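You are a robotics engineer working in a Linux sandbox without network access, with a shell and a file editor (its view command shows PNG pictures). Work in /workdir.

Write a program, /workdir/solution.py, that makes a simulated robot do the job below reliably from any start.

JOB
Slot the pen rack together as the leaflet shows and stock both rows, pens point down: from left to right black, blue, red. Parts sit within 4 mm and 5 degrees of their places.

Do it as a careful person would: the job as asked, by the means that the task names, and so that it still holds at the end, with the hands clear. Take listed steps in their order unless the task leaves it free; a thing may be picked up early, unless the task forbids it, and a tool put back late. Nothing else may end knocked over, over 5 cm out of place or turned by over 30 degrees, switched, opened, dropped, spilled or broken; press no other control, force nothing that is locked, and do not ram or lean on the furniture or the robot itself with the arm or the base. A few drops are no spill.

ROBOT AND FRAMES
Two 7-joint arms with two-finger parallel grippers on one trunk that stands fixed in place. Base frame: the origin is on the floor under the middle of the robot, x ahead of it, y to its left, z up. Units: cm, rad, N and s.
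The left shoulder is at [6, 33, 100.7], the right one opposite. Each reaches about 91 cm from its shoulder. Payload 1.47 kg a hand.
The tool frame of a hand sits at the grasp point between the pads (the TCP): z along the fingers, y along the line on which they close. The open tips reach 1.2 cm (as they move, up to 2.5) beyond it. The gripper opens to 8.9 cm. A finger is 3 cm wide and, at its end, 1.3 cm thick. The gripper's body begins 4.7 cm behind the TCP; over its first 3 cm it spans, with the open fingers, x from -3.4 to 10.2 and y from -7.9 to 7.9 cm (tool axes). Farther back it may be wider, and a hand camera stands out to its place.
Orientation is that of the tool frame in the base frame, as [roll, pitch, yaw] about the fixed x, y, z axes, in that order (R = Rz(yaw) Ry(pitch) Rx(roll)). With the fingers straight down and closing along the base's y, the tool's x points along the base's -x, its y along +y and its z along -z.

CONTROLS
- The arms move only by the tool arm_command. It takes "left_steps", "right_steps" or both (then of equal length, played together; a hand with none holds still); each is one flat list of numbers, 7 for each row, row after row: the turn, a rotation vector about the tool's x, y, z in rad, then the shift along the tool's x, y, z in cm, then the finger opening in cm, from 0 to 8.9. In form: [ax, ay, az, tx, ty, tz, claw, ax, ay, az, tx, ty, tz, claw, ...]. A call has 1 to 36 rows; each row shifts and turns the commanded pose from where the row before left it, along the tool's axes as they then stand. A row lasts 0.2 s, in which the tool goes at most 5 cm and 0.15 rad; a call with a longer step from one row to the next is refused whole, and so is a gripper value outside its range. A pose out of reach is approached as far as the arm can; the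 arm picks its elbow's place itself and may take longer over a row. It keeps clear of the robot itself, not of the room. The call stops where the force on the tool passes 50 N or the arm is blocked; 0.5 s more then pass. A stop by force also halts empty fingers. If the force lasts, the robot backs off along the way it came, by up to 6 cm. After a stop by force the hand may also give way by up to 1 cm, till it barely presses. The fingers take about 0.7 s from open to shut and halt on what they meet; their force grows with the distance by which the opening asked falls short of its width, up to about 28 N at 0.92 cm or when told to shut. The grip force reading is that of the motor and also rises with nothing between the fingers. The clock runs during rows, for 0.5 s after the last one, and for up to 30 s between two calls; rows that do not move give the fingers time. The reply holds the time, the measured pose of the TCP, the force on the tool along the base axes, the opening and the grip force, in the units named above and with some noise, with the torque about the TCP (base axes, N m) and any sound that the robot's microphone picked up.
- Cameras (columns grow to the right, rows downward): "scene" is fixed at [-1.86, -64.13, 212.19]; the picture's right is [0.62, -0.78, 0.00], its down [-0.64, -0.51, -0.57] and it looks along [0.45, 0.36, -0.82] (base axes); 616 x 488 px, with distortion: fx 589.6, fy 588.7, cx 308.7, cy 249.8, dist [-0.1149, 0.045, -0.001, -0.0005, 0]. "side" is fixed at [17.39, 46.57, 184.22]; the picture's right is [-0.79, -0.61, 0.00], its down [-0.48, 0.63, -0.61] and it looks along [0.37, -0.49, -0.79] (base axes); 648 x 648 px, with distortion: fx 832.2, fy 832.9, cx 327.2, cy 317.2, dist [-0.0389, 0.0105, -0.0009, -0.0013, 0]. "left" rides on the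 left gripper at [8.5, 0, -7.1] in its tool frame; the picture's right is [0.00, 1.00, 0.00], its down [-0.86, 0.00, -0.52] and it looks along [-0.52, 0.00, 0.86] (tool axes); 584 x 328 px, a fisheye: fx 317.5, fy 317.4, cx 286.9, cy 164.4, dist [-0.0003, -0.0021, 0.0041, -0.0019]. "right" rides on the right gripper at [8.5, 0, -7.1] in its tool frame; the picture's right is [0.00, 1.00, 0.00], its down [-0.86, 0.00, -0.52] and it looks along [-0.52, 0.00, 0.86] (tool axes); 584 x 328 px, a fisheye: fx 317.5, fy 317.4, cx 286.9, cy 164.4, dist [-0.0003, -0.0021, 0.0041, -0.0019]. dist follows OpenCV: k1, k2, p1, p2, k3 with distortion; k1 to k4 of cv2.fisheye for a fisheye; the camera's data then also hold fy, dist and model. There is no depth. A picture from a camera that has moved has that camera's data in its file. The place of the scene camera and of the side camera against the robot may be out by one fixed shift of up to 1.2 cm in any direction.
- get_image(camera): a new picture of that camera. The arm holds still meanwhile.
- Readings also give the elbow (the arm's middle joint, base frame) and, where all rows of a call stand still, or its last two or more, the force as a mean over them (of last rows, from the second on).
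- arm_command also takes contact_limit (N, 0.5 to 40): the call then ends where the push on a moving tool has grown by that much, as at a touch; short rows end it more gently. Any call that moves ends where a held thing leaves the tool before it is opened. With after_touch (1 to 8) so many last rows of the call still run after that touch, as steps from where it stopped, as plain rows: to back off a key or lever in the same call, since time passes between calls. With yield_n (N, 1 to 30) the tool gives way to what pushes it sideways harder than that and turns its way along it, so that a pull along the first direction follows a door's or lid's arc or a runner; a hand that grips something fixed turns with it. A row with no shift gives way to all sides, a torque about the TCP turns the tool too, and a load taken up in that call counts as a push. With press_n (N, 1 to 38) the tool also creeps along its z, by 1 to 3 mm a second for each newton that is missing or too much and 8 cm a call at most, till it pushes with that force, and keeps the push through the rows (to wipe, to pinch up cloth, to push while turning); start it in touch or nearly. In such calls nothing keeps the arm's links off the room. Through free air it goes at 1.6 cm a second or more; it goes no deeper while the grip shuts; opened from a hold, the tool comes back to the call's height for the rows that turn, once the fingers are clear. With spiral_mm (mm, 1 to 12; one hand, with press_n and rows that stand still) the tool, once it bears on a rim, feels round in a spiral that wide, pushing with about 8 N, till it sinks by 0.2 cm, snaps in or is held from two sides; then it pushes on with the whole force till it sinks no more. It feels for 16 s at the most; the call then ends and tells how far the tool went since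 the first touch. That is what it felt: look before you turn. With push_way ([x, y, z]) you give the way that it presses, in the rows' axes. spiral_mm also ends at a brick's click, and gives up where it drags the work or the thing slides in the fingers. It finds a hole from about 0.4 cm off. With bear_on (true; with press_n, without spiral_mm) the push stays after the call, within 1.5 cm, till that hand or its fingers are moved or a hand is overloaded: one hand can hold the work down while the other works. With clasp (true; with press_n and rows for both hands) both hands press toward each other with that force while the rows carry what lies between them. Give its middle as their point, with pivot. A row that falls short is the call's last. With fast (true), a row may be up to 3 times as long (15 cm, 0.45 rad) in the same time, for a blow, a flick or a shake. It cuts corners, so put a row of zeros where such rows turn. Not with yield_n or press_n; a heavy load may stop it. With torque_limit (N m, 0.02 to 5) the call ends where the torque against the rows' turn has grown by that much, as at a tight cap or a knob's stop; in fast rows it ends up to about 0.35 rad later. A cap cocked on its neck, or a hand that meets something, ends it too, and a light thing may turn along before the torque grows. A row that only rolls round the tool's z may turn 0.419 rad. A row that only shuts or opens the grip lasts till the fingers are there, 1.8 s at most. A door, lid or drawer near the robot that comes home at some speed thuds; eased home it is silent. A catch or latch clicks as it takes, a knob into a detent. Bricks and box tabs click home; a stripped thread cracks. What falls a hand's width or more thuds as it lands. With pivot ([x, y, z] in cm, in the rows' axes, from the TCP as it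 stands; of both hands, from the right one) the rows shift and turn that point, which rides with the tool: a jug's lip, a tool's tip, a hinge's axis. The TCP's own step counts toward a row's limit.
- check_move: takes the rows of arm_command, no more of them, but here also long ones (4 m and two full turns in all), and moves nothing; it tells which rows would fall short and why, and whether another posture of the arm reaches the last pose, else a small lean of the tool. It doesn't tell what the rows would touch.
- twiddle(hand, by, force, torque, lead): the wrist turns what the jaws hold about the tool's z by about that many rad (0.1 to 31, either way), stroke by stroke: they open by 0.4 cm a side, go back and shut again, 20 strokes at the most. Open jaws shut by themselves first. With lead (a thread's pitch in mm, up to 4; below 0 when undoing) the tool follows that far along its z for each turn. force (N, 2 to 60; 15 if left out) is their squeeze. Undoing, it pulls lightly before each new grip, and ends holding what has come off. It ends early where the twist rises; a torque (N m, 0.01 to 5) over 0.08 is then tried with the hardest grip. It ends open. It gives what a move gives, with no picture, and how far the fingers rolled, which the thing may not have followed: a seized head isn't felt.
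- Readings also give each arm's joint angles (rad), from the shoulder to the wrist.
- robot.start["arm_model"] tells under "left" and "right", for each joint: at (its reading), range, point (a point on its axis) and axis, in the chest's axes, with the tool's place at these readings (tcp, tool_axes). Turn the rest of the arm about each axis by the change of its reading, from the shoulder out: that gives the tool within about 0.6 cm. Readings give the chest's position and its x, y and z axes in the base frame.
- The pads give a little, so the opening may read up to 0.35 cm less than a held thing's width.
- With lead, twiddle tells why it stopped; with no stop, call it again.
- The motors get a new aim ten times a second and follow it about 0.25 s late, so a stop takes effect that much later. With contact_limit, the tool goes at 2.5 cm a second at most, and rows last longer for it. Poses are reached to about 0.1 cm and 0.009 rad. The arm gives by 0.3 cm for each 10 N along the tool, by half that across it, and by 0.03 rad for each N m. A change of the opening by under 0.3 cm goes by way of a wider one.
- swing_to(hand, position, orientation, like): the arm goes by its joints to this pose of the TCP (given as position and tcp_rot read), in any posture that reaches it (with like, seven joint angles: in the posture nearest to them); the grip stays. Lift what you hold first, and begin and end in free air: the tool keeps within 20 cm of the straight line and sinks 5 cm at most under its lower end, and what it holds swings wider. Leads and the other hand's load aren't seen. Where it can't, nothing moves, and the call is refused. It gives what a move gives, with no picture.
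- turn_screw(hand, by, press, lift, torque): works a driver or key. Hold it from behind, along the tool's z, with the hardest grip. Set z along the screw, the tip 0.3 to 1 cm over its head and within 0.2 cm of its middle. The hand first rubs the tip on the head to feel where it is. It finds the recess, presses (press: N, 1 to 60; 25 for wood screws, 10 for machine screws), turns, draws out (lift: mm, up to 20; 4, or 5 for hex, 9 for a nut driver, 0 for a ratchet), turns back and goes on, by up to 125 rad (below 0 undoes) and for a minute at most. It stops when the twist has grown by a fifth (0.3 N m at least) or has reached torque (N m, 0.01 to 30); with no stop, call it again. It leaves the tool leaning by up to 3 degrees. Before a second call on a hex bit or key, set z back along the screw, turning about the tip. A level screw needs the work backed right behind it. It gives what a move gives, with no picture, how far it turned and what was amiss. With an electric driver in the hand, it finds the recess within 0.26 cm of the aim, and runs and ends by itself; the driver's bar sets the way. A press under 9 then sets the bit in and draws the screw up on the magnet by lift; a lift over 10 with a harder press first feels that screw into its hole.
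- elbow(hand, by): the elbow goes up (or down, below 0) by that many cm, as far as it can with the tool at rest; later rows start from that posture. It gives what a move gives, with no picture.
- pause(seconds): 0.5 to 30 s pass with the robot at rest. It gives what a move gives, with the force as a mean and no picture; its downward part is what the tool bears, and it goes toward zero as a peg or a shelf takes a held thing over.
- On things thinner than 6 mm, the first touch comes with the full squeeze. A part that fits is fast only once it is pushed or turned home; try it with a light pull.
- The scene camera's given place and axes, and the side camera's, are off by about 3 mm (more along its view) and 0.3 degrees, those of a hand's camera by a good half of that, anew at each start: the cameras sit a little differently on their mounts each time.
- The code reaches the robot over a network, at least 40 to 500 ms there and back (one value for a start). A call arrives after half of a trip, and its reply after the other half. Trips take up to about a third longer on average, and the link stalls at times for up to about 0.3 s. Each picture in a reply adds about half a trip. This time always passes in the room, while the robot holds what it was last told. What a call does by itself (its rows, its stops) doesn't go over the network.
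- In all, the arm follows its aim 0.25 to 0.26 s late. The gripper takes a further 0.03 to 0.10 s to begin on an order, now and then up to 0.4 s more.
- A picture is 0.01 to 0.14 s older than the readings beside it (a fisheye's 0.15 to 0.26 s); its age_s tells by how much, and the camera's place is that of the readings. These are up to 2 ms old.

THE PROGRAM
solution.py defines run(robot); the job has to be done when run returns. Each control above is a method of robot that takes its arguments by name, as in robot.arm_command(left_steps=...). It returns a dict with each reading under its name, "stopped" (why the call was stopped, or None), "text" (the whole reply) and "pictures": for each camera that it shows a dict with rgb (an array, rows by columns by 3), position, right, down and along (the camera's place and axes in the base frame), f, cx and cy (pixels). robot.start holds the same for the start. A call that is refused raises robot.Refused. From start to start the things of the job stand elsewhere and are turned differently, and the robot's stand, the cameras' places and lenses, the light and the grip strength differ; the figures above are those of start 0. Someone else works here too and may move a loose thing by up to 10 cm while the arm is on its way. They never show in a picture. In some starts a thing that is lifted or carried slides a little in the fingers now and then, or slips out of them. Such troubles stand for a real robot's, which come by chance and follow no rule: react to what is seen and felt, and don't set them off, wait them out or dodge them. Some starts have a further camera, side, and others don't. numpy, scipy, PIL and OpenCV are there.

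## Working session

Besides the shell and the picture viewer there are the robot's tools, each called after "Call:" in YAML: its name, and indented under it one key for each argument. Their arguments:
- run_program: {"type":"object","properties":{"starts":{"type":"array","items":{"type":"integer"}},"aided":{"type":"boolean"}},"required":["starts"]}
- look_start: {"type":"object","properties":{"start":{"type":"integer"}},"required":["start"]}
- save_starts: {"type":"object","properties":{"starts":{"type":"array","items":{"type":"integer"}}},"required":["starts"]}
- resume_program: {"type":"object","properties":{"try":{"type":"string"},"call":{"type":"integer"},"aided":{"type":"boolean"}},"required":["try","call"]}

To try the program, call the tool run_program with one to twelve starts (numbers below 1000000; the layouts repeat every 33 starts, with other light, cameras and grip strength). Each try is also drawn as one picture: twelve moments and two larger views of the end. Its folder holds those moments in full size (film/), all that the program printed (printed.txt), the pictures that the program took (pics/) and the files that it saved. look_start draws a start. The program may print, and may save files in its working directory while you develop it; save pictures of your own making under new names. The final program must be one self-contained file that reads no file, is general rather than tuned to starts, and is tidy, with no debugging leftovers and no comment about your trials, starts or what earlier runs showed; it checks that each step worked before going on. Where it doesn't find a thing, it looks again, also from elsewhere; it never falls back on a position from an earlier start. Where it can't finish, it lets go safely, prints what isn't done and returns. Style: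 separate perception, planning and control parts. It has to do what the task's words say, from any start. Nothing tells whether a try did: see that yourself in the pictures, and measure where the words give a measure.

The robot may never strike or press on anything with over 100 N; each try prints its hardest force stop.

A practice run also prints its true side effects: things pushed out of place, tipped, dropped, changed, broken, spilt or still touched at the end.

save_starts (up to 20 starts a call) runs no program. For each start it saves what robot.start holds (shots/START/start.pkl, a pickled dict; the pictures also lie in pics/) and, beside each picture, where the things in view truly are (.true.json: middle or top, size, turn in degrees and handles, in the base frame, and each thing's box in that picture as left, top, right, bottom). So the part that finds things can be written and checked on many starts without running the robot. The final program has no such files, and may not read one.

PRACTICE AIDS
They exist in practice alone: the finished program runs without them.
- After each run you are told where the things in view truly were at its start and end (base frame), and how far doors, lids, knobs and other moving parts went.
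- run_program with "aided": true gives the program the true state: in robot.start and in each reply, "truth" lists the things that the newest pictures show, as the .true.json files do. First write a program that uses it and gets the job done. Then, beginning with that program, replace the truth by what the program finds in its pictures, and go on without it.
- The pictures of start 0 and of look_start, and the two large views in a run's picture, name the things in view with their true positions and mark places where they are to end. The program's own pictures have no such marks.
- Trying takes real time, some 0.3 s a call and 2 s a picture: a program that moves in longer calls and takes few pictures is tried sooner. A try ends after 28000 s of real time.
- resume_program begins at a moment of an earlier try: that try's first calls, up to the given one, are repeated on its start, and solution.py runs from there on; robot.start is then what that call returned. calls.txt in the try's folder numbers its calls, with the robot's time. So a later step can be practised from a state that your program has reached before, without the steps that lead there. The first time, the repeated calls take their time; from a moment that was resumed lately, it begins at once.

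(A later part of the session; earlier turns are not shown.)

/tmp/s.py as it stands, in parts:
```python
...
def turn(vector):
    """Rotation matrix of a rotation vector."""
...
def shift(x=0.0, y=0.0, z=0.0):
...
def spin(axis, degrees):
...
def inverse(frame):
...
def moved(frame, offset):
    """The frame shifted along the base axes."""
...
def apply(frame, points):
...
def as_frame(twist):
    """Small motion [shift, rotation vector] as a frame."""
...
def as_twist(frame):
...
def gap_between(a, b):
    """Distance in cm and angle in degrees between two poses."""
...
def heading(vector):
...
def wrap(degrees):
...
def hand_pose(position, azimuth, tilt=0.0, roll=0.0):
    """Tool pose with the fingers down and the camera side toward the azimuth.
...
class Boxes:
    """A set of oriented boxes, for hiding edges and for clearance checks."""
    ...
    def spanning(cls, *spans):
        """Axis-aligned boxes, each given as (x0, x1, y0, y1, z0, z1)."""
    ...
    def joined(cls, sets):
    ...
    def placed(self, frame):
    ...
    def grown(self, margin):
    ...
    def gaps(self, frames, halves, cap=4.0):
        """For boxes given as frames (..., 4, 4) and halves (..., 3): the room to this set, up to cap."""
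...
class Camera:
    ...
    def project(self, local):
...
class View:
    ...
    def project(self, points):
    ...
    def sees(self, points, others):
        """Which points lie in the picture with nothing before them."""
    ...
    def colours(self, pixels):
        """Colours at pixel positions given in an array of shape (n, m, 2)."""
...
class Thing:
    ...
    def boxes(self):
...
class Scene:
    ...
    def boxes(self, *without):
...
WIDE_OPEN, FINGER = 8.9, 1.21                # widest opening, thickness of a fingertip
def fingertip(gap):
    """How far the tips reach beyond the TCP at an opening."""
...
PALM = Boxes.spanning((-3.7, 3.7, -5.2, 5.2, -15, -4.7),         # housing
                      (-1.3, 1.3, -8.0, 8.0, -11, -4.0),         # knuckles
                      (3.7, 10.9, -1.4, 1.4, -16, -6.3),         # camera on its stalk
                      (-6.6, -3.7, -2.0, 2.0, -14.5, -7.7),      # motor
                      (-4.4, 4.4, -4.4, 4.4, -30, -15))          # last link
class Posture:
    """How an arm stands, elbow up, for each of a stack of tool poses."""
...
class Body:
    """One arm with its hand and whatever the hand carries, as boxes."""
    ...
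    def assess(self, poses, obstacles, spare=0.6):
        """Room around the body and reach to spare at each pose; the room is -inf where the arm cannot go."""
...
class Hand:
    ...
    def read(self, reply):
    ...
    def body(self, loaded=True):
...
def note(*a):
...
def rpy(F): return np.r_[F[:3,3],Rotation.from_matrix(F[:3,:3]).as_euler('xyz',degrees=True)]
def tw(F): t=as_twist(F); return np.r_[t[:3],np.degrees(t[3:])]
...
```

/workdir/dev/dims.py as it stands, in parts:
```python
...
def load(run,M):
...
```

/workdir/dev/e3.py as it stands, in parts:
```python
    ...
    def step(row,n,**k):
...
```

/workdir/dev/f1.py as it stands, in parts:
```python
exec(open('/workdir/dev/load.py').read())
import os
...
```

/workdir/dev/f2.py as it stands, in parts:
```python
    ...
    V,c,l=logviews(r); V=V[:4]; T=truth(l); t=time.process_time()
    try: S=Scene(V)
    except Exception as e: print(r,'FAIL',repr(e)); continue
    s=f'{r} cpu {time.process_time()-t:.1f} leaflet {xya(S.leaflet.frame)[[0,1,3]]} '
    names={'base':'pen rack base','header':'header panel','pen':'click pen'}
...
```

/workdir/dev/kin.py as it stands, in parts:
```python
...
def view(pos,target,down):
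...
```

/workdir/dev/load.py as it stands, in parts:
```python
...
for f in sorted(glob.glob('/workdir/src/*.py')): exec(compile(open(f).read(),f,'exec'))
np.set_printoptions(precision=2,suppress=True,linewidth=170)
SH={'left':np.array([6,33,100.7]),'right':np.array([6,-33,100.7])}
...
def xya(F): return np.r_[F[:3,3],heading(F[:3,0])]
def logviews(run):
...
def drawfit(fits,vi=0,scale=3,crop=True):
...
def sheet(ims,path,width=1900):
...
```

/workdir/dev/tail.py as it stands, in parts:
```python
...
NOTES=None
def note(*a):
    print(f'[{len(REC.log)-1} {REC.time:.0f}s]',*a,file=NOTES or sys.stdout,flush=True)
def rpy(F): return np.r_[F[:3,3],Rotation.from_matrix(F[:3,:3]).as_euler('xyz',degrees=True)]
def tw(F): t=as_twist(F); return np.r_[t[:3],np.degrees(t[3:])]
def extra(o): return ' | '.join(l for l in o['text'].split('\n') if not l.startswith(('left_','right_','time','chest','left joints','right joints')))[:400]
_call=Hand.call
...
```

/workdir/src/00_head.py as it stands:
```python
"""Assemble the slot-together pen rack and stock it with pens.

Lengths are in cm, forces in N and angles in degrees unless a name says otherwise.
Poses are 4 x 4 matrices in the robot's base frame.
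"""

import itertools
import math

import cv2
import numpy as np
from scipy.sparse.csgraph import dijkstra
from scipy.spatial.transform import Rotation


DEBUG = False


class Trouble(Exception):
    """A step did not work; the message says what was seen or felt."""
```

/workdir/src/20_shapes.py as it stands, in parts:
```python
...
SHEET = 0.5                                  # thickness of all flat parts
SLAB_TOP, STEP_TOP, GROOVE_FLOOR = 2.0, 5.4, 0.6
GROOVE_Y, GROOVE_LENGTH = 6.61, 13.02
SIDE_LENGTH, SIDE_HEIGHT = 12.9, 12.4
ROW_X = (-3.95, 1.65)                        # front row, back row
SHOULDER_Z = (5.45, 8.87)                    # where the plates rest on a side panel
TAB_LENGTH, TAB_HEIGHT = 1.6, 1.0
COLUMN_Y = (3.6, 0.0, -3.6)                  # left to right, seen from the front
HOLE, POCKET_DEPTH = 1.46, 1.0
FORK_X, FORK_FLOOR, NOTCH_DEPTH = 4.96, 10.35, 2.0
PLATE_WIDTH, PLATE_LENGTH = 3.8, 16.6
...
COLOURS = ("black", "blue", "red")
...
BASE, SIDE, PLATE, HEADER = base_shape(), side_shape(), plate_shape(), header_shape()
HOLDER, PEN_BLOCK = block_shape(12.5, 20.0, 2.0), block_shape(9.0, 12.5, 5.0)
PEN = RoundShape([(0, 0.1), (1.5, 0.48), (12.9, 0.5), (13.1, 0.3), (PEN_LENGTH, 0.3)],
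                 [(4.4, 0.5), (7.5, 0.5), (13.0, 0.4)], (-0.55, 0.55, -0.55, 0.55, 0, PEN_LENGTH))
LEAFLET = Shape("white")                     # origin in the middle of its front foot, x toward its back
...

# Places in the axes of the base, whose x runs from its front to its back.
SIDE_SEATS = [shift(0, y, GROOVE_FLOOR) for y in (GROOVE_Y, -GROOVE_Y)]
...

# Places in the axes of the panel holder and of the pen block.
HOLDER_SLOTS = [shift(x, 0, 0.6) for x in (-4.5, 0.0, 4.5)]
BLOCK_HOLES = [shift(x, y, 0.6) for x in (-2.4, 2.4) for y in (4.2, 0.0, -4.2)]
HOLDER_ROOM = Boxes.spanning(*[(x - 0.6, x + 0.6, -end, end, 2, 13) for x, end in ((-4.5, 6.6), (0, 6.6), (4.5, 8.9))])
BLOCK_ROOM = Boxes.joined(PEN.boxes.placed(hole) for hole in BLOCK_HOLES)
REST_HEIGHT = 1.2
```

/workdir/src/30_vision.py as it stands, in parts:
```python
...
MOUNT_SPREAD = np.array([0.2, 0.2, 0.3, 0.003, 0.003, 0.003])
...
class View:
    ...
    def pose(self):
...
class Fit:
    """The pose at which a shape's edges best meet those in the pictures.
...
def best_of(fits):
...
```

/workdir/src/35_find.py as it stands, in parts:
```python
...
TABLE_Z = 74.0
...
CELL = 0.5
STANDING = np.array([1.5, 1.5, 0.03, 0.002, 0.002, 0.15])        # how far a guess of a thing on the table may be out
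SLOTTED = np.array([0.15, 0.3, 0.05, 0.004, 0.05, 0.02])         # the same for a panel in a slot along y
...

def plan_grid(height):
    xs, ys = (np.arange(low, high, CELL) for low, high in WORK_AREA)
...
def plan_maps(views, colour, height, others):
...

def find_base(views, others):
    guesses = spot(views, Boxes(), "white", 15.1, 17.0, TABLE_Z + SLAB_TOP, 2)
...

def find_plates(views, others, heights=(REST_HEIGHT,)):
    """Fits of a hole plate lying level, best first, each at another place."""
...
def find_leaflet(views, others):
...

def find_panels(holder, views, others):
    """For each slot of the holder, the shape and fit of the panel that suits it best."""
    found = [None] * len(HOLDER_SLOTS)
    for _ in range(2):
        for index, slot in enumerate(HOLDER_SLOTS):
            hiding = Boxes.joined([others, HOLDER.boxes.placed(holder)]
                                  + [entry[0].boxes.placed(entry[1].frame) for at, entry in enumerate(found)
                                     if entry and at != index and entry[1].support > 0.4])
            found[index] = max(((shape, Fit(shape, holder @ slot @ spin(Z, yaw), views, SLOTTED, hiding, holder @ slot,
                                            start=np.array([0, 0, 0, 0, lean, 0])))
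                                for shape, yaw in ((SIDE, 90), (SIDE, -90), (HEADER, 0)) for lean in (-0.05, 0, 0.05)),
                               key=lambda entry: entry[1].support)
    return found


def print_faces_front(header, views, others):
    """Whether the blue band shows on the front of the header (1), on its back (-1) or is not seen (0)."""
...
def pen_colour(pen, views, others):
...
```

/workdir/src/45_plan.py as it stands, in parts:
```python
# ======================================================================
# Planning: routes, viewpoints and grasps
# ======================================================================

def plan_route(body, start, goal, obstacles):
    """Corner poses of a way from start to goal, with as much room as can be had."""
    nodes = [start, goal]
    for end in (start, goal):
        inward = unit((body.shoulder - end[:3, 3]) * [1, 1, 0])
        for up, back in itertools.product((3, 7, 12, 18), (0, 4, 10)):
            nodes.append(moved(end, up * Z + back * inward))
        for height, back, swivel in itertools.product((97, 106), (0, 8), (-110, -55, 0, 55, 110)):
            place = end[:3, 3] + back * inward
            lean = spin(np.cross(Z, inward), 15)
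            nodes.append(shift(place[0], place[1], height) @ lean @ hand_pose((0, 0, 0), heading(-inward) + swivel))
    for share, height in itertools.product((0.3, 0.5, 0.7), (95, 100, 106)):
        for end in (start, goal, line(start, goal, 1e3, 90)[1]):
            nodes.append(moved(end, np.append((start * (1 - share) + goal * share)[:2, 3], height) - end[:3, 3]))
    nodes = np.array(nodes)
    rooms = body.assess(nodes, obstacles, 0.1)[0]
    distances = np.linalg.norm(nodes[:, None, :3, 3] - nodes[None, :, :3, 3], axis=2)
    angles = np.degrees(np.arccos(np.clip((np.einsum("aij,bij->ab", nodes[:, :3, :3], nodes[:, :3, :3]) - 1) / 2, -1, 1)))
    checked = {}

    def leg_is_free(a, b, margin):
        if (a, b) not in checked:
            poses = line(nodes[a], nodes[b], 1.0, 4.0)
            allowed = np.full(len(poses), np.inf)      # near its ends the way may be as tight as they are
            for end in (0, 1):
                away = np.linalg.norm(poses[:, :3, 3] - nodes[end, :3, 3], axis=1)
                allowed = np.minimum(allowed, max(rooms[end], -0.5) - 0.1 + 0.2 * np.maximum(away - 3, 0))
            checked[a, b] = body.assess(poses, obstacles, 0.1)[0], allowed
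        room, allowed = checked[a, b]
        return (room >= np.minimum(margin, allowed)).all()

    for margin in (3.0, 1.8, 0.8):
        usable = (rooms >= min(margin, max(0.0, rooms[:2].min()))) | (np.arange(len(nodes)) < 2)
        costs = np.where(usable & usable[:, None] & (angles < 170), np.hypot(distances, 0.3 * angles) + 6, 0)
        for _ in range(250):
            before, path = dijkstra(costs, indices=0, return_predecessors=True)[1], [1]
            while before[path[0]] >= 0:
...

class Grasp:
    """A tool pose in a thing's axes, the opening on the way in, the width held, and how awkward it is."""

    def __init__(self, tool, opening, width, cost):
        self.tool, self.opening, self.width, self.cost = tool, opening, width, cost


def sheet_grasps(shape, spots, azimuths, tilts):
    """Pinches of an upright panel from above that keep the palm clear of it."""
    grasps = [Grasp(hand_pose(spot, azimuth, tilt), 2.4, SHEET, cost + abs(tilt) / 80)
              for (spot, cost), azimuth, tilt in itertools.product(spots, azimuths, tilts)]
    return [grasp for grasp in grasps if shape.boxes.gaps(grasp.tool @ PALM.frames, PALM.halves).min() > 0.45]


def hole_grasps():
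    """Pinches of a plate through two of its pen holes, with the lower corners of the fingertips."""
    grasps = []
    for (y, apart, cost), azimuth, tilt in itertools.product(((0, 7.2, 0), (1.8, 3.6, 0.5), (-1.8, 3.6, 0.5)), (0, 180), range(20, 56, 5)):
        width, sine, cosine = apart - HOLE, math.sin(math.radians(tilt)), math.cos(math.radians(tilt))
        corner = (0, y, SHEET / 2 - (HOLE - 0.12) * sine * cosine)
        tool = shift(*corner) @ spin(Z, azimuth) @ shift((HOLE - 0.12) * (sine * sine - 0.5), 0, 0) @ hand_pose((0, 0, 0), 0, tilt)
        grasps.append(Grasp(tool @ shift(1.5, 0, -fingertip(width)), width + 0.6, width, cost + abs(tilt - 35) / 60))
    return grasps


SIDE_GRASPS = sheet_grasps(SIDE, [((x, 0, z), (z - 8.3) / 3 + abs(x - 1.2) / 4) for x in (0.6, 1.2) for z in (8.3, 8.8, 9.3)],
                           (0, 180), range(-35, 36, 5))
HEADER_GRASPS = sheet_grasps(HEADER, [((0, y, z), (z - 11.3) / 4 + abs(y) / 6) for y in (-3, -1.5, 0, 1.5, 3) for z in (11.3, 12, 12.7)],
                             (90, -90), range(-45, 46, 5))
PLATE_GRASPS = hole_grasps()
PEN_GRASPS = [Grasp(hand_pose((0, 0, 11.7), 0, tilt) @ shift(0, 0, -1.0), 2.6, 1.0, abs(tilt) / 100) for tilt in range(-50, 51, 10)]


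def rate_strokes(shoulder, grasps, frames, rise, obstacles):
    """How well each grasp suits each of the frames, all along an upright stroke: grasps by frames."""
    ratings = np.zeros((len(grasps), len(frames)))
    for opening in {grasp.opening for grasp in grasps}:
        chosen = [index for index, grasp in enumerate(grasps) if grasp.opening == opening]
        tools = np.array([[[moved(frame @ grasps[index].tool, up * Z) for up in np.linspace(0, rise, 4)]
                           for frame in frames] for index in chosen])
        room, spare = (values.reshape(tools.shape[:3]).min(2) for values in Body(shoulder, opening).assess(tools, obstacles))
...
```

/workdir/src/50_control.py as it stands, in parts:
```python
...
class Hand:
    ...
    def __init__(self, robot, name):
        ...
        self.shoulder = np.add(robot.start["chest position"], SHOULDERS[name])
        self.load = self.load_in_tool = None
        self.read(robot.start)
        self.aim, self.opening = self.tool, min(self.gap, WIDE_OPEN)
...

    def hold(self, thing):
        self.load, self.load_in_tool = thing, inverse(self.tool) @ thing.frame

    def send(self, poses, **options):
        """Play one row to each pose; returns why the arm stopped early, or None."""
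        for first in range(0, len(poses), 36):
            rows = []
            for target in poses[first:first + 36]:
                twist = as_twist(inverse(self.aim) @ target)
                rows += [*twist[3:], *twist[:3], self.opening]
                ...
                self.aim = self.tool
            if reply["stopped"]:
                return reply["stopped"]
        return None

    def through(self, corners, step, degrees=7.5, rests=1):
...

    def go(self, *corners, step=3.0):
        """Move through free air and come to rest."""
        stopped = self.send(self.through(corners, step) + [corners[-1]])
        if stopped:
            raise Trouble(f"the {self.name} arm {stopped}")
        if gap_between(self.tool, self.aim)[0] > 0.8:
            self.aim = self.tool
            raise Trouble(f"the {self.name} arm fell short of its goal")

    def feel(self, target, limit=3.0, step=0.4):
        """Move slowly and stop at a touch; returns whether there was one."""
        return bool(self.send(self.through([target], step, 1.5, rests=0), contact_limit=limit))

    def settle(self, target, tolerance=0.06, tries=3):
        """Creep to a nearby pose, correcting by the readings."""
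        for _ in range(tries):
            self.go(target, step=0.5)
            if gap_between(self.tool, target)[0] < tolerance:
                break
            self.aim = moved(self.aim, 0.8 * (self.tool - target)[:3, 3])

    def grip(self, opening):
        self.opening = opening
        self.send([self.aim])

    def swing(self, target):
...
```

```bash
cd /workdir && python3 - <<'E'
s=open('src/45_plan.py').read()
s=s.replace("    checked = {}\n","    rolls = Posture(body.shoulder, nodes).roll\n    direct = (angles < 150) & (abs(rolls - rolls[:, None]) < 2.6)      # not round the wrist's end stop\n    checked = {}\n")
s=s.replace("usable & usable[:, None] & (angles < 170)","usable & usable[:, None] & direct")
a=s.index('class Grasp:')
s=s[:a]+'''class Grasp:
    """A tool pose in a thing's axes, the opening on the way in, the width held, and how awkward it is.

    The pinch is the point, in the tool's axes, about which the thing could swivel between the pads.
    """

    def __init__(self, tool, opening, width, cost, pinch=(0, 0, 1.2)):
        self.tool, self.opening, self.width, self.cost, self.pinch = tool, opening, width, cost, shift(*pinch)


def sheet_grasps(shape, spots, azimuths, tilts):
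    """Pinches of an upright panel from above that keep the palm clear of it."""
    grasps = [Grasp(hand_pose(spot, azimuth, tilt), 2.4, SHEET, cost + abs(tilt) / 80)
              for (spot, cost), azimuth, tilt in itertools.product(spots, azimuths, tilts)]
    return [grasp for grasp in grasps if shape.boxes.gaps(grasp.tool @ PALM.frames, PALM.halves).min() > 0.45]


def plate_grasps():
    """Pinches of a level plate with the lower corners of the fingertips, from hole to hole or from a hole to an end."""
    near, far, end = COLUMN_Y[0] - HOLE / 2, COLUMN_Y[0] + HOLE / 2, PLATE_LENGTH / 2
    spans = [(-near, near, 0.0), (HOLE / 2, near, 0.3), (far, end, 0.6), (HOLE / 2, end, 0.5)]
    grasps = []
    for (low, high, cost), side, azimuth, tilt in itertools.product(spans, (1, -1), (0, 180), np.arange(17.5, 58, 2.5)):
        width, sine, cosine = high - low, math.sin(math.radians(tilt)), math.cos(math.radians(tilt))
        chord = min(HOLE - 0.16, 0.45 / (sine * cosine))             # of the corner, where it enters the hole
        corner = (shift(0, side * (low + high) / 2, SHEET / 2 - chord * sine * cosine) @ spin(Z, azimuth)
                  @ shift(chord * (sine * sine - 0.5), 0, 0) @ hand_pose((0, 0, 0), 0, tilt))
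        tip = fingertip(width)
        grasps.append(Grasp(corner @ shift(1.5, 0, -tip), width + HOLE - FINGER, width, cost + abs(tilt - 32) / 50, (-1.3, 0, tip - 0.2)))
    return grasps


GRASPS = {
    SIDE: sheet_grasps(SIDE, [((x, 0, z), (z - 8.3) / 3 + abs(x - 1.2) / 4) for x in (0.6, 1.2) for z in (8.3, 8.8, 9.3)],
                       (0, 180), range(-35, 36, 5)),
    HEADER: sheet_grasps(HEADER, [((0, y, z), (z - 11.3) / 4 + abs(y) / 6) for y in np.arange(-4.5, 4.6, 1.5) for z in (11.3, 12, 12.7)],
                         (90, -90), range(-45, 46, 5)),
    PLATE: plate_grasps(),
    PEN: [Grasp(hand_pose((0, 0, 11.5), 0, tilt) @ shift(0, 0, -1.0), 2.6, 1.0, abs(tilt - 15) / 100) for tilt in range(-40, 51, 5)],
}
SPINS = {SIDE: [0], HEADER: [0], PLATE: [0, 180], PEN: range(0, 360, 15)}      # turns about z that leave a part the same


def rate_strokes(shoulder, grasps, frames, rise, obstacles):
    """How well each grasp suits each of the frames, all along an upright stroke: grasps by frames."""
    ratings = np.zeros((len(grasps), len(frames)))
    strokes = np.array([[moved(frame, up * Z) for up in np.linspace(0, rise, 2 + int(rise / 2.5))] for frame in frames])
    for opening in {grasp.opening for grasp in grasps}:
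        chosen = [index for index, grasp in enumerate(grasps) if grasp.opening == opening]
        tools = np.array([strokes @ grasps[index].tool for index in chosen])
        room, spare = (values.reshape(tools.shape[:3]).min(2) for values in Body(shoulder, opening).assess(tools, obstacles))
        ratings[chosen] = np.where(room > 0.05, np.minimum(room, 1.2) + 0.2 * np.minimum(spare, 3), -np.inf)
    return ratings


class Transfer:
    """How one hand best takes a part from where it is to one of some goals, which lie at the foot of upright strokes."""

    def __init__(self, hand, part, rise, goals, drop, obstacles):
        grasps, spins = GRASPS[part.shape], [spin(Z, angle) for angle in SPINS[part.shape]]
        starts = [part.frame @ turned for turned in (spins if part.shape is PEN else spins[:1])]
        goals = [goal @ turned for goal in goals for turned in spins]
        taking = rate_strokes(hand.shoulder, grasps, starts, rise, obstacles)
        usable = np.flatnonzero(np.isfinite(taking).any(1))
        placing = np.full((len(grasps), len(goals)), -np.inf)
        placing[usable] = rate_strokes(hand.shoulder, [grasps[index] for index in usable], goals, drop, obstacles)
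        taking -= [0.003 * abs(wrap(heading(start[:3, 0]) - heading(start[:3, 3] - hand.shoulder))) for start in starts]
        ratings = (taking.max(1) + placing.max(1)) / 2 - [grasp.cost for grasp in grasps]
        best = int(ratings.argmax())
        self.hand, self.part, self.rise, self.grasp, self.rating = hand, part, rise, grasps[best], ratings[best]
        self.start, self.goal = starts[taking[best].argmax()], goals[placing[best].argmax()]


'''
open('src/45_plan.py','w').write(s)

s=open('src/20_shapes.py').read()
a=s.index("# Places in the axes of the base"); b=s.index("# Places in the axes of the panel holder")
s=s[:a]+'''
class Seat:
    """A part's place in the axes of the base, whose x runs from its front to its back.

    Entry is the height over that place at which the part first meets the rack, and
    guides are the seats of the parts that it meets there.
    """

    def __init__(self, name, shape, frame, entry, guides=(), colour=None):
        self.name, self.shape, self.frame, self.entry, self.guides, self.colour = name, shape, frame, entry, guides, colour


def rack_seats():
    """All seats, in the order of the leaflet."""
    sides = [Seat(f"{name} side panel", SIDE, shift(0, y, GROOVE_FLOOR), SLAB_TOP - GROOVE_FLOOR)
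             for name, y in (("left", GROOVE_Y), ("right", -GROOVE_Y))]
    plates = [Seat(f"{name} hole plate", PLATE, shift(x, 0, GROOVE_FLOOR + z + SHEET / 2), TAB_HEIGHT, sides)
              for name, x, z in zip(("front", "back"), ROW_X, SHOULDER_Z)]
    depth = SIDE_HEIGHT - FORK_FLOOR + NOTCH_DEPTH
    header = Seat("header", HEADER, shift(FORK_X, 0, GROOVE_FLOOR + SIDE_HEIGHT - depth), depth, sides)
    pens = [Seat(f"{colour} pen of the {name} row", PEN, shift(x, y, floor), plate.frame[2, 3] + SHEET / 2 - floor, [plate], colour)
            for name, x, floor, plate in (("back", ROW_X[1], STEP_TOP - POCKET_DEPTH, plates[1]),
                                          ("front", ROW_X[0], SLAB_TOP - POCKET_DEPTH, plates[0]))
            for colour, y in zip(COLOURS, COLUMN_Y)]
    return sides + plates + [header] + pens


SEATS = rack_seats()

'''+s[b:]
open('src/20_shapes.py','w').write(s)
E
grep -n "DEBUG" src/*.py | wc -l
```

```text
5
```

```bash
cd /workdir && python3 - <<'E'
import re
s=open('src/00_head.py').read().replace("DEBUG = False\n\n\n",""); open('src/00_head.py','w').write(s)

s=open('src/30_vision.py').read()
s=s.rstrip()+'''


def search_fit(shape, guess, views, spread, others, axes=None, enough=0.8):
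    """A fit from the guess; where that is poor, the best of those from around the guess."""
    best = Fit(shape, guess, views, spread, others, axes, reaches=(6, 3, 2))
    loose = spread * (spread > [0.25, 0.25, 0.25, 0.025, 0.025, 0.025])
    for start in (sign * step for step in np.diag(loose) if step.any() for sign in (1, -1)):
        if best.support < enough:
            best = best_of([best, Fit(shape, guess, views, spread, others, axes, reaches=(9, 5, 3, 2), start=start)])
    return best


'''
open('src/30_vision.py','w').write(s)

s=open('src/35_find.py').read()
s=re.sub(r" *if DEBUG:.*\n","",s)
a=s.index("STANDING ="); b=s.index("def plan_grid")
s=s[:a]+'''
# How far a guess of a pose may be out: shifts in cm and turns in rad.
STANDING = np.array([1.0, 1.0, 0.03, 0.002, 0.002, 0.12])        # a thing on the table
IN_HAND = np.array([0.4, 0.04, 0.4, 0.006, 0.1, 0.006])          # between the pads, in the tool's axes
SLOTTED = {SIDE: np.array([0.3, 0.3, 0.05, 0.05, 0.004, 0.02]), HEADER: np.array([0.3, 0.3, 0.05, 0.004, 0.05, 0.02]),
           PLATE: np.array([0.3, 0.3, 0.05, 0.01, 0.02, 0.02]), PEN: np.array([0.2, 0.2, 0.1, 0.04, 0.04, 1e-4])}
UNSEATED = np.array([0, 0, 0.25, 0.01, 0.01, 0])                 # more, where a part may not have gone home


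'''+s[b:]
a=s.index("def find_base"); b=s.index("def find_plates")
s=s[:a]+'''def upright(frame, height=TABLE_Z):
    return shift(frame[0, 3], frame[1, 3], height) @ spin(Z, heading(frame[:3, 0]))


def find_stand(shape, contents, views, others):
    """The base, the panel holder or the pen block; contents is the room that what stands in it may fill."""
    depth, width, height = 2 * shape.boxes.halves[0]
    guesses = spot(views, others, shape.colour, depth, width, TABLE_Z + height, 2)
    if shape is BASE:
        guesses = [guess @ spin(Z, yaw) for guess in guesses for yaw in (0, 90, 180, 270)]
    return best_of(Fit(shape, guess, views, STANDING, Boxes.joined([others, contents.placed(guess)]), reaches=(8, 4, 2.5, 2))
                   for guess in guesses)


'''+s[b:]
a=s.index("def find_panels"); b=s.index("def print_faces_front")
s=s[:a]+'''def find_panels(holder, views, others):
    """For each slot of the holder, the shape and fit of the panel that suits it best."""
    found = [None] * len(HOLDER_SLOTS)
    for _ in range(2):
        for index, slot in enumerate(HOLDER_SLOTS):
            hiding = Boxes.joined([others] + [entry[0].boxes.placed(entry[1].frame) for at, entry in enumerate(found)
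                                              if entry and at != index and entry[1].support > 0.45])
            options = [(shape, holder @ slot @ spin(Z, yaw)) for shape, yaw in ((SIDE, 90), (SIDE, -90), (HEADER, 0))]
            found[index] = max(((shape, search_fit(shape, guess, views, SLOTTED[shape], hiding, enough=0.0 if shape is None else 0.6))
                                for shape, guess in options), key=lambda entry: entry[1].support)
    return found


'''.replace("enough=0.0 if shape is None else 0.6","enough=0.6")+s[b:]
open('src/35_find.py','w').write(s)

open('src/38_scene.py','w').write('''# ======================================================================
# Perception: what stands where
# ======================================================================

# The table, and the room to either side in front of it, where shop furniture may stand.
FURNITURE = Boxes.spanning((40, 125, -90, 110, TABLE_Z - 10, TABLE_Z - 0.5), (-10, 46, 52, 120, 0, 101), (-10, 40, -120, -75, 0, 101))
NAMES = {BASE: "base", HOLDER: "panel holder", PEN_BLOCK: "pen block", LEAFLET: "leaflet",
         SIDE: "side panel", PLATE: "hole plate", HEADER: "header", PEN: "pen"}
SEEN = 0.45                                  # share of a thing's edges that must show for it to count as there


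class Thing:
    """A part or a stand: its pose, the stand that carries it, and the seat that it has been put in."""

    def __init__(self, shape, frame, carrier=None):
        self.shape, self.frame, self.carrier, self.name = shape, frame, carrier, NAMES[shape]
        self.seat = self.colour = None

    @property
    def boxes(self):
        return self.shape.boxes.placed(self.frame)


class Scene:
    """Everything on the table, as last seen."""

    def __init__(self):
        self.things, self.stands, self.views = [], {}, []

    @property
    def base(self):
        return self.stands[BASE]

    def add(self, shape, frame, carrier=None):
        self.things.append(Thing(shape, frame, carrier))
        return self.things[-1]

    def boxes(self, *without):
        return Boxes.joined(thing.boxes for thing in self.things if thing not in without)

    def loose(self, shape):
        return [thing for thing in self.things if thing.shape is shape and thing.seat is None]

    def part_in(self, seat):
        return next((thing for thing in self.things if thing.seat is seat), None)

    def relocate(self, thing, frame):
        """Give a thing a new pose; what it carries goes along."""
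        change = frame @ inverse(thing.frame)
        for other in self.things:
            if other is thing or other.carrier is thing:
                other.frame = change @ other.frame

    def survey(self, views, held):
        """Find all things anew in pictures from above; only the held ones and those in the rack are remembered."""
        self.views = views
        seated = [thing for thing in self.things if thing.seat is not None]
        self.things = held + seated
        in_rack = Boxes.joined(thing.boxes.placed(inverse(self.base.frame)) for thing in seated)
        self.find_stand(BASE, in_rack, views, seated)
        holder = self.find_stand(HOLDER, HOLDER_ROOM, views)
        for shape, fit in find_panels(holder.frame, views, self.boxes()):
            note('slot', NAMES[shape], rpy(fit.frame), fit.hits, fit.counts, round(fit.support, 2))
            if fit.support > SEEN:
                self.add(shape, fit.frame, holder)
        self.find_pens(self.find_stand(PEN_BLOCK, BLOCK_ROOM, views), views)
        leaflet = find_leaflet(views, self.boxes())
        if leaflet is None:
            raise Trouble("the leaflet is not to be seen")
        self.add(LEAFLET, leaflet)
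        for fit in find_plates(views, self.boxes(), (REST_HEIGHT, 0.0))[:2]:
            note('plate', rpy(fit.frame), fit.hits, fit.counts, round(fit.support, 2))
            if fit.support > 0.6:
                self.add(PLATE, fit.frame)

    def find_stand(self, shape, contents, views, carried=()):
        fit = find_stand(shape, contents, views, self.boxes(*carried))
        if fit is not None and not self.stands:           # the first find also shows how the cameras sit
            fit = Fit(shape, fit.frame, views, STANDING, reaches=(4, 2.5, 2), free=list({view.camera: 0 for view in views}))
        note('stand', NAMES[shape], fit and (rpy(fit.frame), fit.hits, fit.counts, round(fit.support, 2)))
        if fit is None or fit.support < SEEN:
            raise Trouble(f"the {NAMES[shape]} is not to be seen")
        stand = self.stands.setdefault(shape, Thing(shape, fit.frame))
        self.things.append(stand)
        self.relocate(stand, fit.frame)
        return stand

    def find_pens(self, block, views):
        pens = [self.add(PEN, block.frame @ hole, block) for hole in BLOCK_HOLES]
        for pen in pens:
            fit = search_fit(PEN, pen.frame, views, SLOTTED[PEN], self.boxes(pen), enough=0.5)
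            pen.frame, pen.colour = fit.frame, pen_colour(fit.frame, views, self.boxes(pen))
            note('pen', pen.colour, rpy(fit.frame), fit.hits, fit.counts, round(fit.support, 2))
            if pen.colour is None and fit.support < SEEN:
                self.things.remove(pen)

    def measure(self, thing, views, slack=0.0, needed=True):
        """Bring the pose of a thing at rest up to date. If it is not there, that is trouble."""
        guess, spread = thing.frame, STANDING if thing.carrier is None else SLOTTED[thing.shape] + slack
        if thing.carrier is None:
            guess = upright(guess, TABLE_Z if thing.shape in self.stands else guess[2, 3])
        fit = search_fit(thing.shape, guess, views, spread, self.boxes(thing))
        note('measure', thing.name, rpy(fit.frame), 'd', tw(inverse(thing.frame) @ fit.frame), fit.hits, fit.counts, round(fit.support, 2))
        if fit.counts.sum() < (20 if thing.shape is PEN else 50) and not needed:
            return
        if fit.support < SEEN:
            raise Trouble(f"the {thing.name} is not where it was")
        self.relocate(thing, fit.frame)

    def mouth(self, seat):
        """The seat in the world, shifted and turned to where the parts that guide the way into it really stand."""
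        target, guides = self.base.frame @ seat.frame, [self.part_in(guide) for guide in seat.guides]
        if not guides:
            return target
        points = [(seat.frame[0, 3], guide.frame[1, 3] if guide.shape is SIDE else seat.frame[1, 3], seat.frame[2, 3] + seat.entry / 2)
                  for guide in seat.guides]
        misses = np.array([apply(inverse(self.base.frame) @ part.frame @ inverse(guide.frame), point) - point
                           for part, guide, point in zip(guides, seat.guides, points)])
        yaw = math.degrees((misses[-1, 0] - misses[0, 0]) / (2 * GROOVE_Y))
        note('mouth', misses[:, :2].ravel(), round(yaw, 2))
        return target @ shift(*misses.mean(0)[:2]) @ spin(Z, yaw)

    def misfit(self, part, seat):
        """The part's pose in the axes of the seat, as a shift in cm and a turn in degrees."""
        errors = [as_twist(inverse(self.base.frame @ seat.frame) @ part.frame @ spin(Z, angle)) for angle in SPINS[part.shape]]
        error = min(errors, key=lambda error: abs(error[5]))
        return error[:3], np.degrees(error[3:]) * [1, 1, part.shape is not PEN]

    def bare_places(self):
        """Poses at which a plate could lie on the bare table."""
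        bare, grid = plan_maps(self.views, "table", TABLE_Z, self.boxes())[1] > 0.3, plan_grid(TABLE_Z + SHEET / 2)
        points = np.array(list(itertools.product(np.arange(-4, 4.1, 1.0), np.arange(-11, 11.1, 1.0), [0])))
        places = np.array([shift(*at) @ spin(Z, yaw) for at in grid[::5, ::5].reshape(-1, 3) for yaw in range(-45, 46, 15)])
        cells = np.round((points @ places[:, :3, :3].transpose(0, 2, 1) + places[:, None, :3, 3] - grid[0, 0])[..., :2] / CELL).astype(int)
        inside = ((cells >= 0) & (cells < bare.shape)).all((1, 2))
        places = places[inside][bare[cells[inside, :, 0], cells[inside, :, 1]].all(1)]
        return places[self.boxes().gaps(places, PLATE.boxes.halves[0]) > 2.0]


''')

s=open('src/45_plan.py').read()
line=[l for l in s.split('\n') if l.startswith('SPINS')][0]
s=s.replace(line+'\n',''); open('src/45_plan.py','w').write(s)
s=open('src/20_shapes.py').read()
s=s.replace("\n\nclass Seat:",line+"\n\n\nclass Seat:"); open('src/20_shapes.py','w').write(s)

s=open('src/50_control.py').read()
s=s.replace("        self.load = self.load_in_tool = None\n","        self.load = self.load_in_tool = self.grasp = None\n")
a=s.index("    def hold(self"); b=s.index("    def send(")
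s=s[:a]+'''    def hold(self, thing):
        """Note where the held thing now is in the fingers."""
        self.load, self.load_in_tool = thing, inverse(self.tool) @ thing.frame

    def tool_for(self, frame):
        """The tool pose that puts the held thing at a pose."""
        return frame @ inverse(self.load_in_tool)

'''+s[b:]
s=s.replace('''            if reply["stopped"]:
                return reply["stopped"]
        return None
''','''            if self.load is not None and self.gap < self.grasp.width - 0.35:
                lost, self.load = self.load, None
                raise Trouble(f"the {lost.name} has left the {self.name} hand")
            if reply["stopped"]:
                return reply["stopped"]
        return None
''')
a=s.index("    def go(self"); b=s.index("    def grip(")
s=s[:a]+'''    def go(self, *corners, step=3.0):
        """Move through free air and come to rest."""
        stopped = self.send(self.through(corners, step) + [corners[-1]])
        if stopped:
            raise Trouble(f"the {self.name} arm {stopped}")
        if gap_between(self.tool, self.aim)[0] > 0.9:
            self.aim = self.tool
            raise Trouble(f"the {self.name} arm fell short of its goal")

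    def feel(self, *corners, limit=3.0, step=0.15):
        """Move slowly and stop at a touch; returns whether there was one."""
        return bool(self.send(self.through(corners, step, 1.5, rests=0), contact_limit=limit))

    def settle(self, target, point, tolerance=0.04, tries=5):
        """Creep to a nearby pose until, by the readings, a point given in the tool's axes is over its place."""
        for _ in range(tries):
            self.go(target, step=0.6)
            miss, twist = apply(self.tool, point) - apply(target, point), as_twist(inverse(target) @ self.tool)[3:]
            askew = abs(twist) > 0.0055                                   # smaller turns are below the arm's step
            note('settle', miss, np.degrees(twist))
            if abs(miss[:2]).max() < tolerance and abs(miss[2]) < 3 * tolerance and not askew.any():
                break
            self.aim = moved(self.aim @ shift(*point) @ pose(turn(0.7 * twist * askew)) @ shift(*-np.array(point)), 0.7 * miss)

'''+s[b:]
open('src/50_control.py','w').write(s.rstrip()+'\n\n\n')

open('src/60_job.py','w').write('''# ======================================================================
# The job
# ======================================================================

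RISE = {SIDE: 3.5, HEADER: 3.0, PLATE: 2.5, PEN: 6.0}        # the upright stroke that frees a part from its stand
PROBES = [(0, 0), (0, 0), (0, 0.05), (0, -0.05), (0.06, 0), (-0.06, 0), (0.04, 0.09), (-0.04, -0.09), (-0.09, 0.04), (0.09, -0.04)]


class Job:
    def __init__(self, robot):
        self.hands = Hand(robot, "left"), Hand(robot, "right")
        self.hands[0].other, self.hands[1].other = self.hands[::-1]
        self.scene = Scene()

    # -------------------------------------------------- getting about and looking

    def obstacles(self, hand):
        return Boxes.joined([FURNITURE, self.scene.boxes(hand.load, hand.other.load), hand.other.boxes().grown(1.5)])

    def travel(self, hand, goal):
        route = plan_route(hand.body(), hand.aim, goal, self.obstacles(hand))
        hand.go(*route, step=4.5 if hand.load is None else 2.5)
        note(hand.name[0], 'travel', len(route), rpy(hand.tool), 'q', hand.joints)

    def park(self, hand):
        home = hand_pose((50, hand.side * 32, 108), 0)
        if gap_between(hand.aim, home)[0] > 1.0:
            self.travel(hand, home)

    def wake(self):
        """Bring both hands from wherever they start to above the table."""
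        for hand in self.hands:
            hand.opening = WIDE_OPEN
            above = moved(hand.aim, max(0, 111 - hand.aim[2, 3]) * Z)
            hand.go(above, pose(above[:3, :3], (50, hand.side * 30, 111)), step=4.5)
            hand.swing(hand_pose((63, hand.side * 19, 108), 0, 25))

    def survey(self):
        views = []
        for hand in self.hands:
            for x, y, azimuth, tilt in ((63, 19, 0, 25), (68, 31, -25, 48)):
                self.travel(hand, hand_pose((x, hand.side * y, 108), hand.side * azimuth, tilt))
                views.append(hand.look())
        self.scene.survey(views, [hand.load for hand in self.hands if hand.load is not None])

    def inspect(self, hand, things, count=1, with_mount=False, lowest=91.0):
        """Pictures from the places where the hand's camera learns most about the things."""
        spread = np.concatenate([STANDING] + [MOUNT_SPREAD] * with_mount)
        other = hand.other.body(loaded=False).boxes(hand.other.tool)
        targets = [(thing.shape, thing.frame, np.diag(spread ** -2.0), Boxes.joined([self.scene.boxes(thing), other])) for thing in things]
        views = []
        for tool in plan_viewpoints(hand.body(), hand.camera, hand.aim, targets, self.obstacles(hand), count, with_mount, lowest=lowest):
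            self.travel(hand, tool)
            views.append(hand.look())
        return views

    def calibrate(self):
        """Find how each hand's camera sits on its mount, from pictures of the base from all round."""
        base, views = self.scene.base, []
        for hand in self.hands:
            self.park(hand.other)
            views += self.inspect(hand, [base], 3, with_mount=True)
        fit = Fit(BASE, base.frame, views, STANDING, self.scene.boxes(base), free=[hand.camera for hand in self.hands])
        note('calib', rpy(fit.frame), fit.hits, fit.counts, [tw(hand.camera.error) for hand in self.hands])
        self.scene.relocate(base, fit.frame)

    # -------------------------------------------------- taking and putting down

    def best_transfer(self, parts, goals, drop, extra=Boxes(), without=()):
        return max((Transfer(hand, part, RISE[part.shape], goals, drop,
                             Boxes.joined([FURNITURE, extra, self.scene.boxes(part, *without)]))
                    for part in parts for hand in self.hands), key=lambda transfer: transfer.rating)

    def remeasure(self, part, views):
        if part.carrier is not None:
            self.scene.measure(part.carrier, views, needed=False)
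        self.scene.measure(part, views)

    def pick(self, transfer):
        hand, part, grasp = transfer.hand, transfer.part, transfer.grasp
        note('pick', part.name, hand.name, round(transfer.rating, 2), rpy(grasp.tool), grasp.width)
        if transfer.rating == -np.inf:
            raise Trouble(f"no hand can take the {part.name} to its place")
        part.frame = transfer.start
        self.park(hand.other)
        views = self.inspect(hand, [part])
        self.remeasure(part, views)
        hand.opening = grasp.opening
        self.travel(hand, moved(part.frame @ grasp.tool, (transfer.rise + 1.5 * (part.shape is SIDE)) * Z))
        self.remeasure(part, views + [hand.look()])
        goal = part.frame @ grasp.tool
        if part.shape is PLATE:
            hand.settle(moved(goal, 0.8 * Z), grasp.pinch[:3, 3], 0.05)
        else:
            hand.settle(moved(goal, (hand.aim[2, 3] - goal[2, 3]) * Z), grasp.pinch[:3, 3], 0.12, 2)
        hand.feel(goal, step=0.12 if part.shape is PLATE else 0.45)
        note('at', tw(inverse(goal) @ hand.tool))
        if hand.tool[2, 3] - goal[2, 3] > (0.25 if part.shape is PLATE else 0.5):
            raise Trouble(f"the fingers met something on the way to the {part.name}")
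        hand.grip(0.0)
        note('gripped', hand.gap, hand.force, tw(inverse(goal) @ hand.tool))
        if abs(hand.gap - grasp.width) > 0.3:
            raise Trouble(f"the fingers did not close on the {part.name}")
        offset = as_twist(inverse(hand.tool @ grasp.pinch) @ goal @ grasp.pinch) * [1, 0, 1, 0, 1, 0]      # the pads centre the rest
        part.frame = hand.tool @ grasp.pinch @ as_frame(offset) @ inverse(grasp.tool @ grasp.pinch)
        part.carrier, hand.grasp = None, grasp
        hand.hold(part)
        hand.go(moved(hand.aim, transfer.rise * Z), step=0.8)

    def measure_load(self, hand, views):
        part = hand.load
        fit = search_fit(part.shape, part.frame, views, IN_HAND, self.scene.boxes(part), hand.tool @ hand.grasp.pinch, enough=0.7)
        note('load', part.name, 'd', tw(inverse(hand.tool @ hand.grasp.pinch) @ fit.frame @ inverse(part.frame) @ hand.tool @ hand.grasp.pinch), fit.hits, fit.counts, round(fit.support, 2))
        if fit.support < SEEN:
            raise Trouble(f"the {part.name} does not show as it should in the {hand.name} hand")
        part.frame = fit.frame
        hand.hold(part)

    def release(self, hand):
        """Open the fingers and take them up and away."""
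        part, hand.load = hand.load, None
        hand.grip(hand.grasp.opening)
        hand.go(moved(hand.aim, 0.8 * Z), step=0.2)
        hand.go(moved(hand.aim, (2.0 if part.shape is PLATE else 4.0) * Z), step=1.0)

    def stage(self, plate, later):
        """Lay a plate on the bare table, where it can still be reached among the obstacles that will stand later."""
        easy = [min(GRASPS[PLATE], key=lambda grasp: grasp.cost + (grasp.tool[0, 0] < 0))]
        places = self.scene.bare_places()
        places = places[np.argsort(np.linalg.norm(places[:, :3, 3] - self.scene.base.frame[:3, 3], axis=1))]
        transfers = []
        for hand in self.hands:
            good = places[rate_strokes(hand.shoulder, easy, places, RISE[PLATE], later)[0] > 1.0][:60:2]
            if len(good):
                transfers.append(Transfer(hand, plate, RISE[PLATE], good, RISE[PLATE], Boxes.joined([FURNITURE, self.scene.boxes(plate)])))
        if not transfers:
            raise Trouble("there is no room to lay a plate down")
        transfer = max(transfers, key=lambda transfer: transfer.rating)
        self.pick(transfer)
        hand = transfer.hand
        self.travel(hand, hand.tool_for(moved(transfer.goal, RISE[PLATE] * Z)))
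        self.measure_load(hand, [hand.look()])
        hand.feel(hand.tool_for(moved(transfer.goal, 0.7 * Z)), step=0.45)
        hand.feel(hand.tool_for(moved(transfer.goal, -0.3 * Z)), step=0.12)
        note('laid', rpy(plate.frame))
        plate.frame = upright(plate.frame, TABLE_Z + SHEET / 2)
        self.release(hand)
        self.scene.measure(plate, [hand.look()])

    def stage_plates(self):
        """Move the plates that the side panels would put out of reach."""
        base, sides = self.scene.base.frame, self.scene.loose(SIDE)
        standing = Boxes.joined(SIDE.boxes.placed(base @ seat.frame) for seat in SEATS if seat.shape is SIDE)
        seats = [seat for seat in SEATS if seat.shape is PLATE]
        for plate in sorted(self.scene.loose(PLATE), key=lambda plate: plate.frame[0, 3]):
            rating = min(self.best_transfer([plate], [base @ seat.frame], seat.entry + 1.0, standing, sides).rating for seat in seats)
            note('later', rpy(plate.frame), round(rating, 2))
            if rating < 0.3:
                self.stage(plate, Boxes.joined([FURNITURE, standing, self.scene.boxes(plate, *sides)]))

    # -------------------------------------------------- putting parts in

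    def measure_rack(self, hand, seat, helped):
        """Look at the held part and at the way into its seat, if helped then with both hands' cameras."""
        guides = [self.scene.part_in(guide) for guide in seat.guides]
        views = self.inspect(hand.other, [hand.load, self.scene.base] + guides, lowest=82.0) if helped else []
        views.append(hand.look())
        for thing in [self.scene.base] + guides:
            self.scene.measure(thing, views, needed=False)
        self.measure_load(hand, views)

    def insert(self, hand, seat, turned):
        """Lower the held part into its seat; where it meets a rim, lift it a little and try again close by."""
        part, height = hand.load, seat.entry
        for attempt, probe in enumerate(PROBES):
            if attempt % 4 == 0:
                self.measure_rack(hand, seat, helped=part.shape is not PEN or attempt > 0)
            mouth, home = self.scene.mouth(seat) @ shift(*probe) @ turned, self.scene.base.frame @ seat.frame @ turned
            hand.settle(hand.tool_for(moved(mouth, (height + 0.3) * Z)), hand.load_in_tool[:3, 3], 0.1 if part.shape is PEN else 0.04)
            hand.feel(hand.tool_for(moved(mouth, (height - 0.5) * Z)), hand.tool_for(moved(home, -0.3 * Z)), step=0.3 if part.shape is PEN else 0.12)
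            height = part.frame[2, 3] - home[2, 3]
            note('peck', attempt, tw(inverse(mouth) @ part.frame), hand.force)
            if height < 0.3:
                return
        raise Trouble(f"the {seat.name} does not go in")

    def fill(self, seat):
        parts = [part for part in self.scene.loose(seat.shape) if part.colour == seat.colour]
        if not parts:
            raise Trouble(f"no part for the {seat.name} is to be seen")
        home, hover = self.scene.base.frame @ seat.frame, seat.entry + 1.2
        transfer = self.best_transfer(parts, [home], hover)
        hand, part = transfer.hand, transfer.part
        self.pick(transfer)
        self.measure_load(hand, [hand.look()])
        self.travel(hand, hand.tool_for(moved(transfer.goal, hover * Z)))
        self.insert(hand, seat, inverse(home) @ transfer.goal)
        part.carrier, part.seat = self.scene.base, seat
        self.release(hand)
        views = [each.look() for each in self.hands if each is hand or part.shape is not PEN]
        self.scene.measure(self.scene.base, views, needed=False)
        self.scene.measure(part, views, UNSEATED)
        note('SEATED', seat.name, *self.scene.misfit(part, seat))

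    def work(self):
        self.wake()
        self.survey()
        self.calibrate()
        self.survey()
        self.stage_plates()
        for seat in SEATS:
            self.fill(seat)
        for hand in self.hands:
            self.park(hand)


def run(robot):
    Job(robot).work()
''')
s=open('dev/load.py').read()
s=s.replace("np.set_printoptions","def note(*a):\n    if globals().get('DEBUG'): print(*a)\ndef rpy(F): return np.r_[F[:3,3],Rotation.from_matrix(F[:3,:3]).as_euler('xyz',degrees=True)]\ndef tw(F): t=as_twist(F); return np.r_[t[:3],np.degrees(t[3:])]\nnp.set_printoptions",1)
open('dev/load.py','w').write(s)
s=open('dev/f2.py').read()
s=s.replace("try: S=Scene(V)","try: S=Scene(); S.survey(V,[])").replace("xya(S.leaflet.frame)","xya(S.loose(LEAFLET)[0].frame)")
open('dev/f2.py','w').write(s)
E
python3 dev/f2.py 009_start29 009_start0
```

```text
stand base (array([66.  , -2.98, 74.05,  0.14, -0.04,  0.13]), array([312, 282, 332, 288]), array([330, 284, 357, 308]), np.float64(0.95))
stand panel holder (array([64.62, 24.67, 74.01, -0.17, -0.01, 20.1 ]), array([41, 28, 66, 27]), array([50, 48, 68, 40]), np.float64(0.77))
slot side panel [ 60.99  23.4   74.57  -0.93   0.07 110.45] [72 47 14 22] [113  48  54  27] 0.63
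slot side panel [ 65.07  25.67  74.59   1.32  -0.3  -69.93] [37 32 36 38] [49 45 83 42] 0.64
slot header [69.49 25.88 74.51 -0.01  1.42 19.72] [45 23 66 37] [98 29 93 41] 0.64
stand pen block (array([ 71.44, -25.3 ,  73.98,   0.03,   0.06, -18.68]), array([90, 45, 84, 84]), array([97, 50, 97, 86]), np.float64(0.9))
pen red [ 70.34 -20.25  74.74   0.99   1.43 -18.67] [47  5 48 34] [71  9 75 37] 0.68
pen black [ 69.01 -24.48  74.75  -0.23   1.22 -18.69] [34  3 51  8] [46  9 73  9] 0.68
pen blue [ 67.8  -28.56  74.59  -0.04   0.36 -18.68] [17 27 38  6] [26 39 46  9] 0.7
pen blue [ 74.9  -22.21  74.67  -0.66   0.59 -18.69] [44 20 51 46] [58 25 73 53] 0.75
pen red [ 73.55 -25.8   74.69   1.01   0.97 -18.68] [19 32 53  2] [40 45 75  9] 0.61
pen black [ 72.34 -29.89  74.63   0.99   0.51 -18.68] [ 9 39 55  2] [ 9 67 68  9] 0.66
plate [ 86.11   1.01  75.51   0.04   0.02 -13.86] [ 87  93 141 187] [ 88  93 142 189] 0.98
plate [ 80.09   2.48  75.52   0.08   0.01 -13.8 ] [153 192 138 195] [156 193 142 200] 0.97
009_start29 cpu 18.1 leaflet [94.   -6.36 -4.  ]  bas 0.05 hol 0.62 pan 0.07 pan 0.80 hea 0.57 blo 0.05 penred 0.31 penbla 0.18 penblu 0.09 penblu 0.17 penred 0.20 penbla 0.24 pla 0.15 pla 0.14
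stand base (array([65.9 , -8.04, 74.04,  0.05, -0.12,  0.09]), array([339, 256, 335, 261]), array([355, 257, 358, 270]), np.float64(0.96))
stand panel holder (array([ 67.5 ,  17.15,  74.  ,  -0.  ,   0.01, -17.48]), array([51, 57, 27, 50]), array([52, 60, 36, 55]), np.float64(0.89))
slot side panel [63.18 18.53 74.59  0.29 -0.01 72.8 ] [49 61 29 44] [52 70 30 48] 0.89
slot side panel [  67.51   16.95   74.58    0.56    0.03 -107.17] [51 63 71 57] [ 52  92 103  89] 0.71
slot header [ 71.8   15.77  74.6    0.1    3.2  -17.41] [96 83 92 85] [ 97  85 109  88] 0.93
stand pen block (array([ 65.44, -33.98,  74.  ,  -0.03,  -0.04,  30.94]), array([53, 83, 64, 51]), array([65, 89, 75, 55]), np.float64(0.87))
pen red [ 61.3  -31.33  74.58   1.22  -1.27  30.92] [ 8 37  0  2] [12 73  0  3] 0.51
pen None [ 63.49 -35.07  74.57   0.76  -1.24  30.93] [ 0 39  0  4] [ 0 73  0  6] 0.51
pen blue [ 65.6  -38.6   74.57   1.2   -1.12  30.93] [ 0 56  0  5] [ 0 73  0  6] 0.73
pen blue [ 65.37 -29.29  74.54  -0.43  -0.19  30.94] [16 26 20  4] [21 39 32  9] 0.62
pen None [ 67.52 -32.56  74.57   1.05  -0.96  30.93] [ 3 48 19  9] [ 3 73 30  9] 0.66
pen None [ 69.63 -36.29  74.59   0.87  -0.24  30.93] [ 0 52 22  9] [ 0 73 28  9] 0.72
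plate [ 78.66 -13.73  75.48   0.02   0.01  -7.75] [142 149 139 188] [142 149 142 189] 0.99
plate [ 84.79 -14.56  75.49   0.02   0.04  -7.77] [140  93 138 142] [141  93 142 142] 0.98
009_start0 cpu 19.3 leaflet [ 96.5 -26.5   0. ]  bas 0.12 hol 0.11 pan 0.10 pan 0.28 hea 0.09 blo 0.10 penred 0.09 pen 0.16 penblu 0.20 penblu 0.29 pen 0.10 pen 0.04 pla 0.09 pla 0.11
```

```bash
cd /workdir && cat > /tmp/a.py <<'E'
exec(open('/workdir/dev/load.py').read())
ims=[]
V,c,l=logviews('009_start29'); V=V[:4]; S=Scene(); S.survey(V,[]); h=S.stands[HOLDER]
f=Fit(HOLDER,h.frame,V,STANDING,HOLDER_ROOM.placed(h.frame),reaches=(2,)); ims+=[drawfit([f],i,2) for i in range(4)]
for r in ('009_start0','009_start13'):
    V,c,l=logviews(r); V=V[:4]; S=Scene(); S.survey(V,[]); P=S.loose(PEN)
    F=[Fit(PEN,p.frame,V,SLOTTED[PEN],S.boxes(p),reaches=(2,)) for p in P]; ims+=[drawfit(F,i,3) for i in (1,3)]
    for p in P:
        b=apply(p.frame,np.arange(8.2,12.4,.2)[:,None]*Z); s=str(p.colour)
        for v in V:
            k=v.sees(b,S.boxes(p))
            if k.any(): s+=f' {k.sum()}{np.median(v.colours(v.project(b[k])[None])[0],0).round()}'
        print(s)
sheet(ims,'v/a.png',1800)
E
python3 /tmp/a.py
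```

```text
red 22[64. 20. 17.]
None 22[20. 13.  8.]
blue 22[21. 20. 35.] 5[37. 29. 43.]
blue 22[28. 32. 56.] 1[24. 31. 59.] 22[52. 57. 89.]
None 22[66. 20. 17.] 22[192. 184. 181.]
None 22[18. 15. 11.] 22[51. 47. 42.]
red 22[78. 25. 26.] 22[71. 28. 25.] 16[74. 25. 26.]
black 22[17. 16. 15.] 22[29. 22. 14.] 4[24. 15. 15.] 17[22. 21. 17.]
blue 10[12. 15. 22.] 22[37. 41. 70.] 22[29. 39. 77.]
blue 22[21. 30. 61.] 22[134. 140. 152.] 22[21. 28. 60.] 3[29. 35. 70.]
None 6[74. 21. 23.] 22[89. 64. 66.] 3[67. 24. 27.] 22[93. 27. 24.]
None 22[31. 27. 18.] 22[39. 45. 45.]
```

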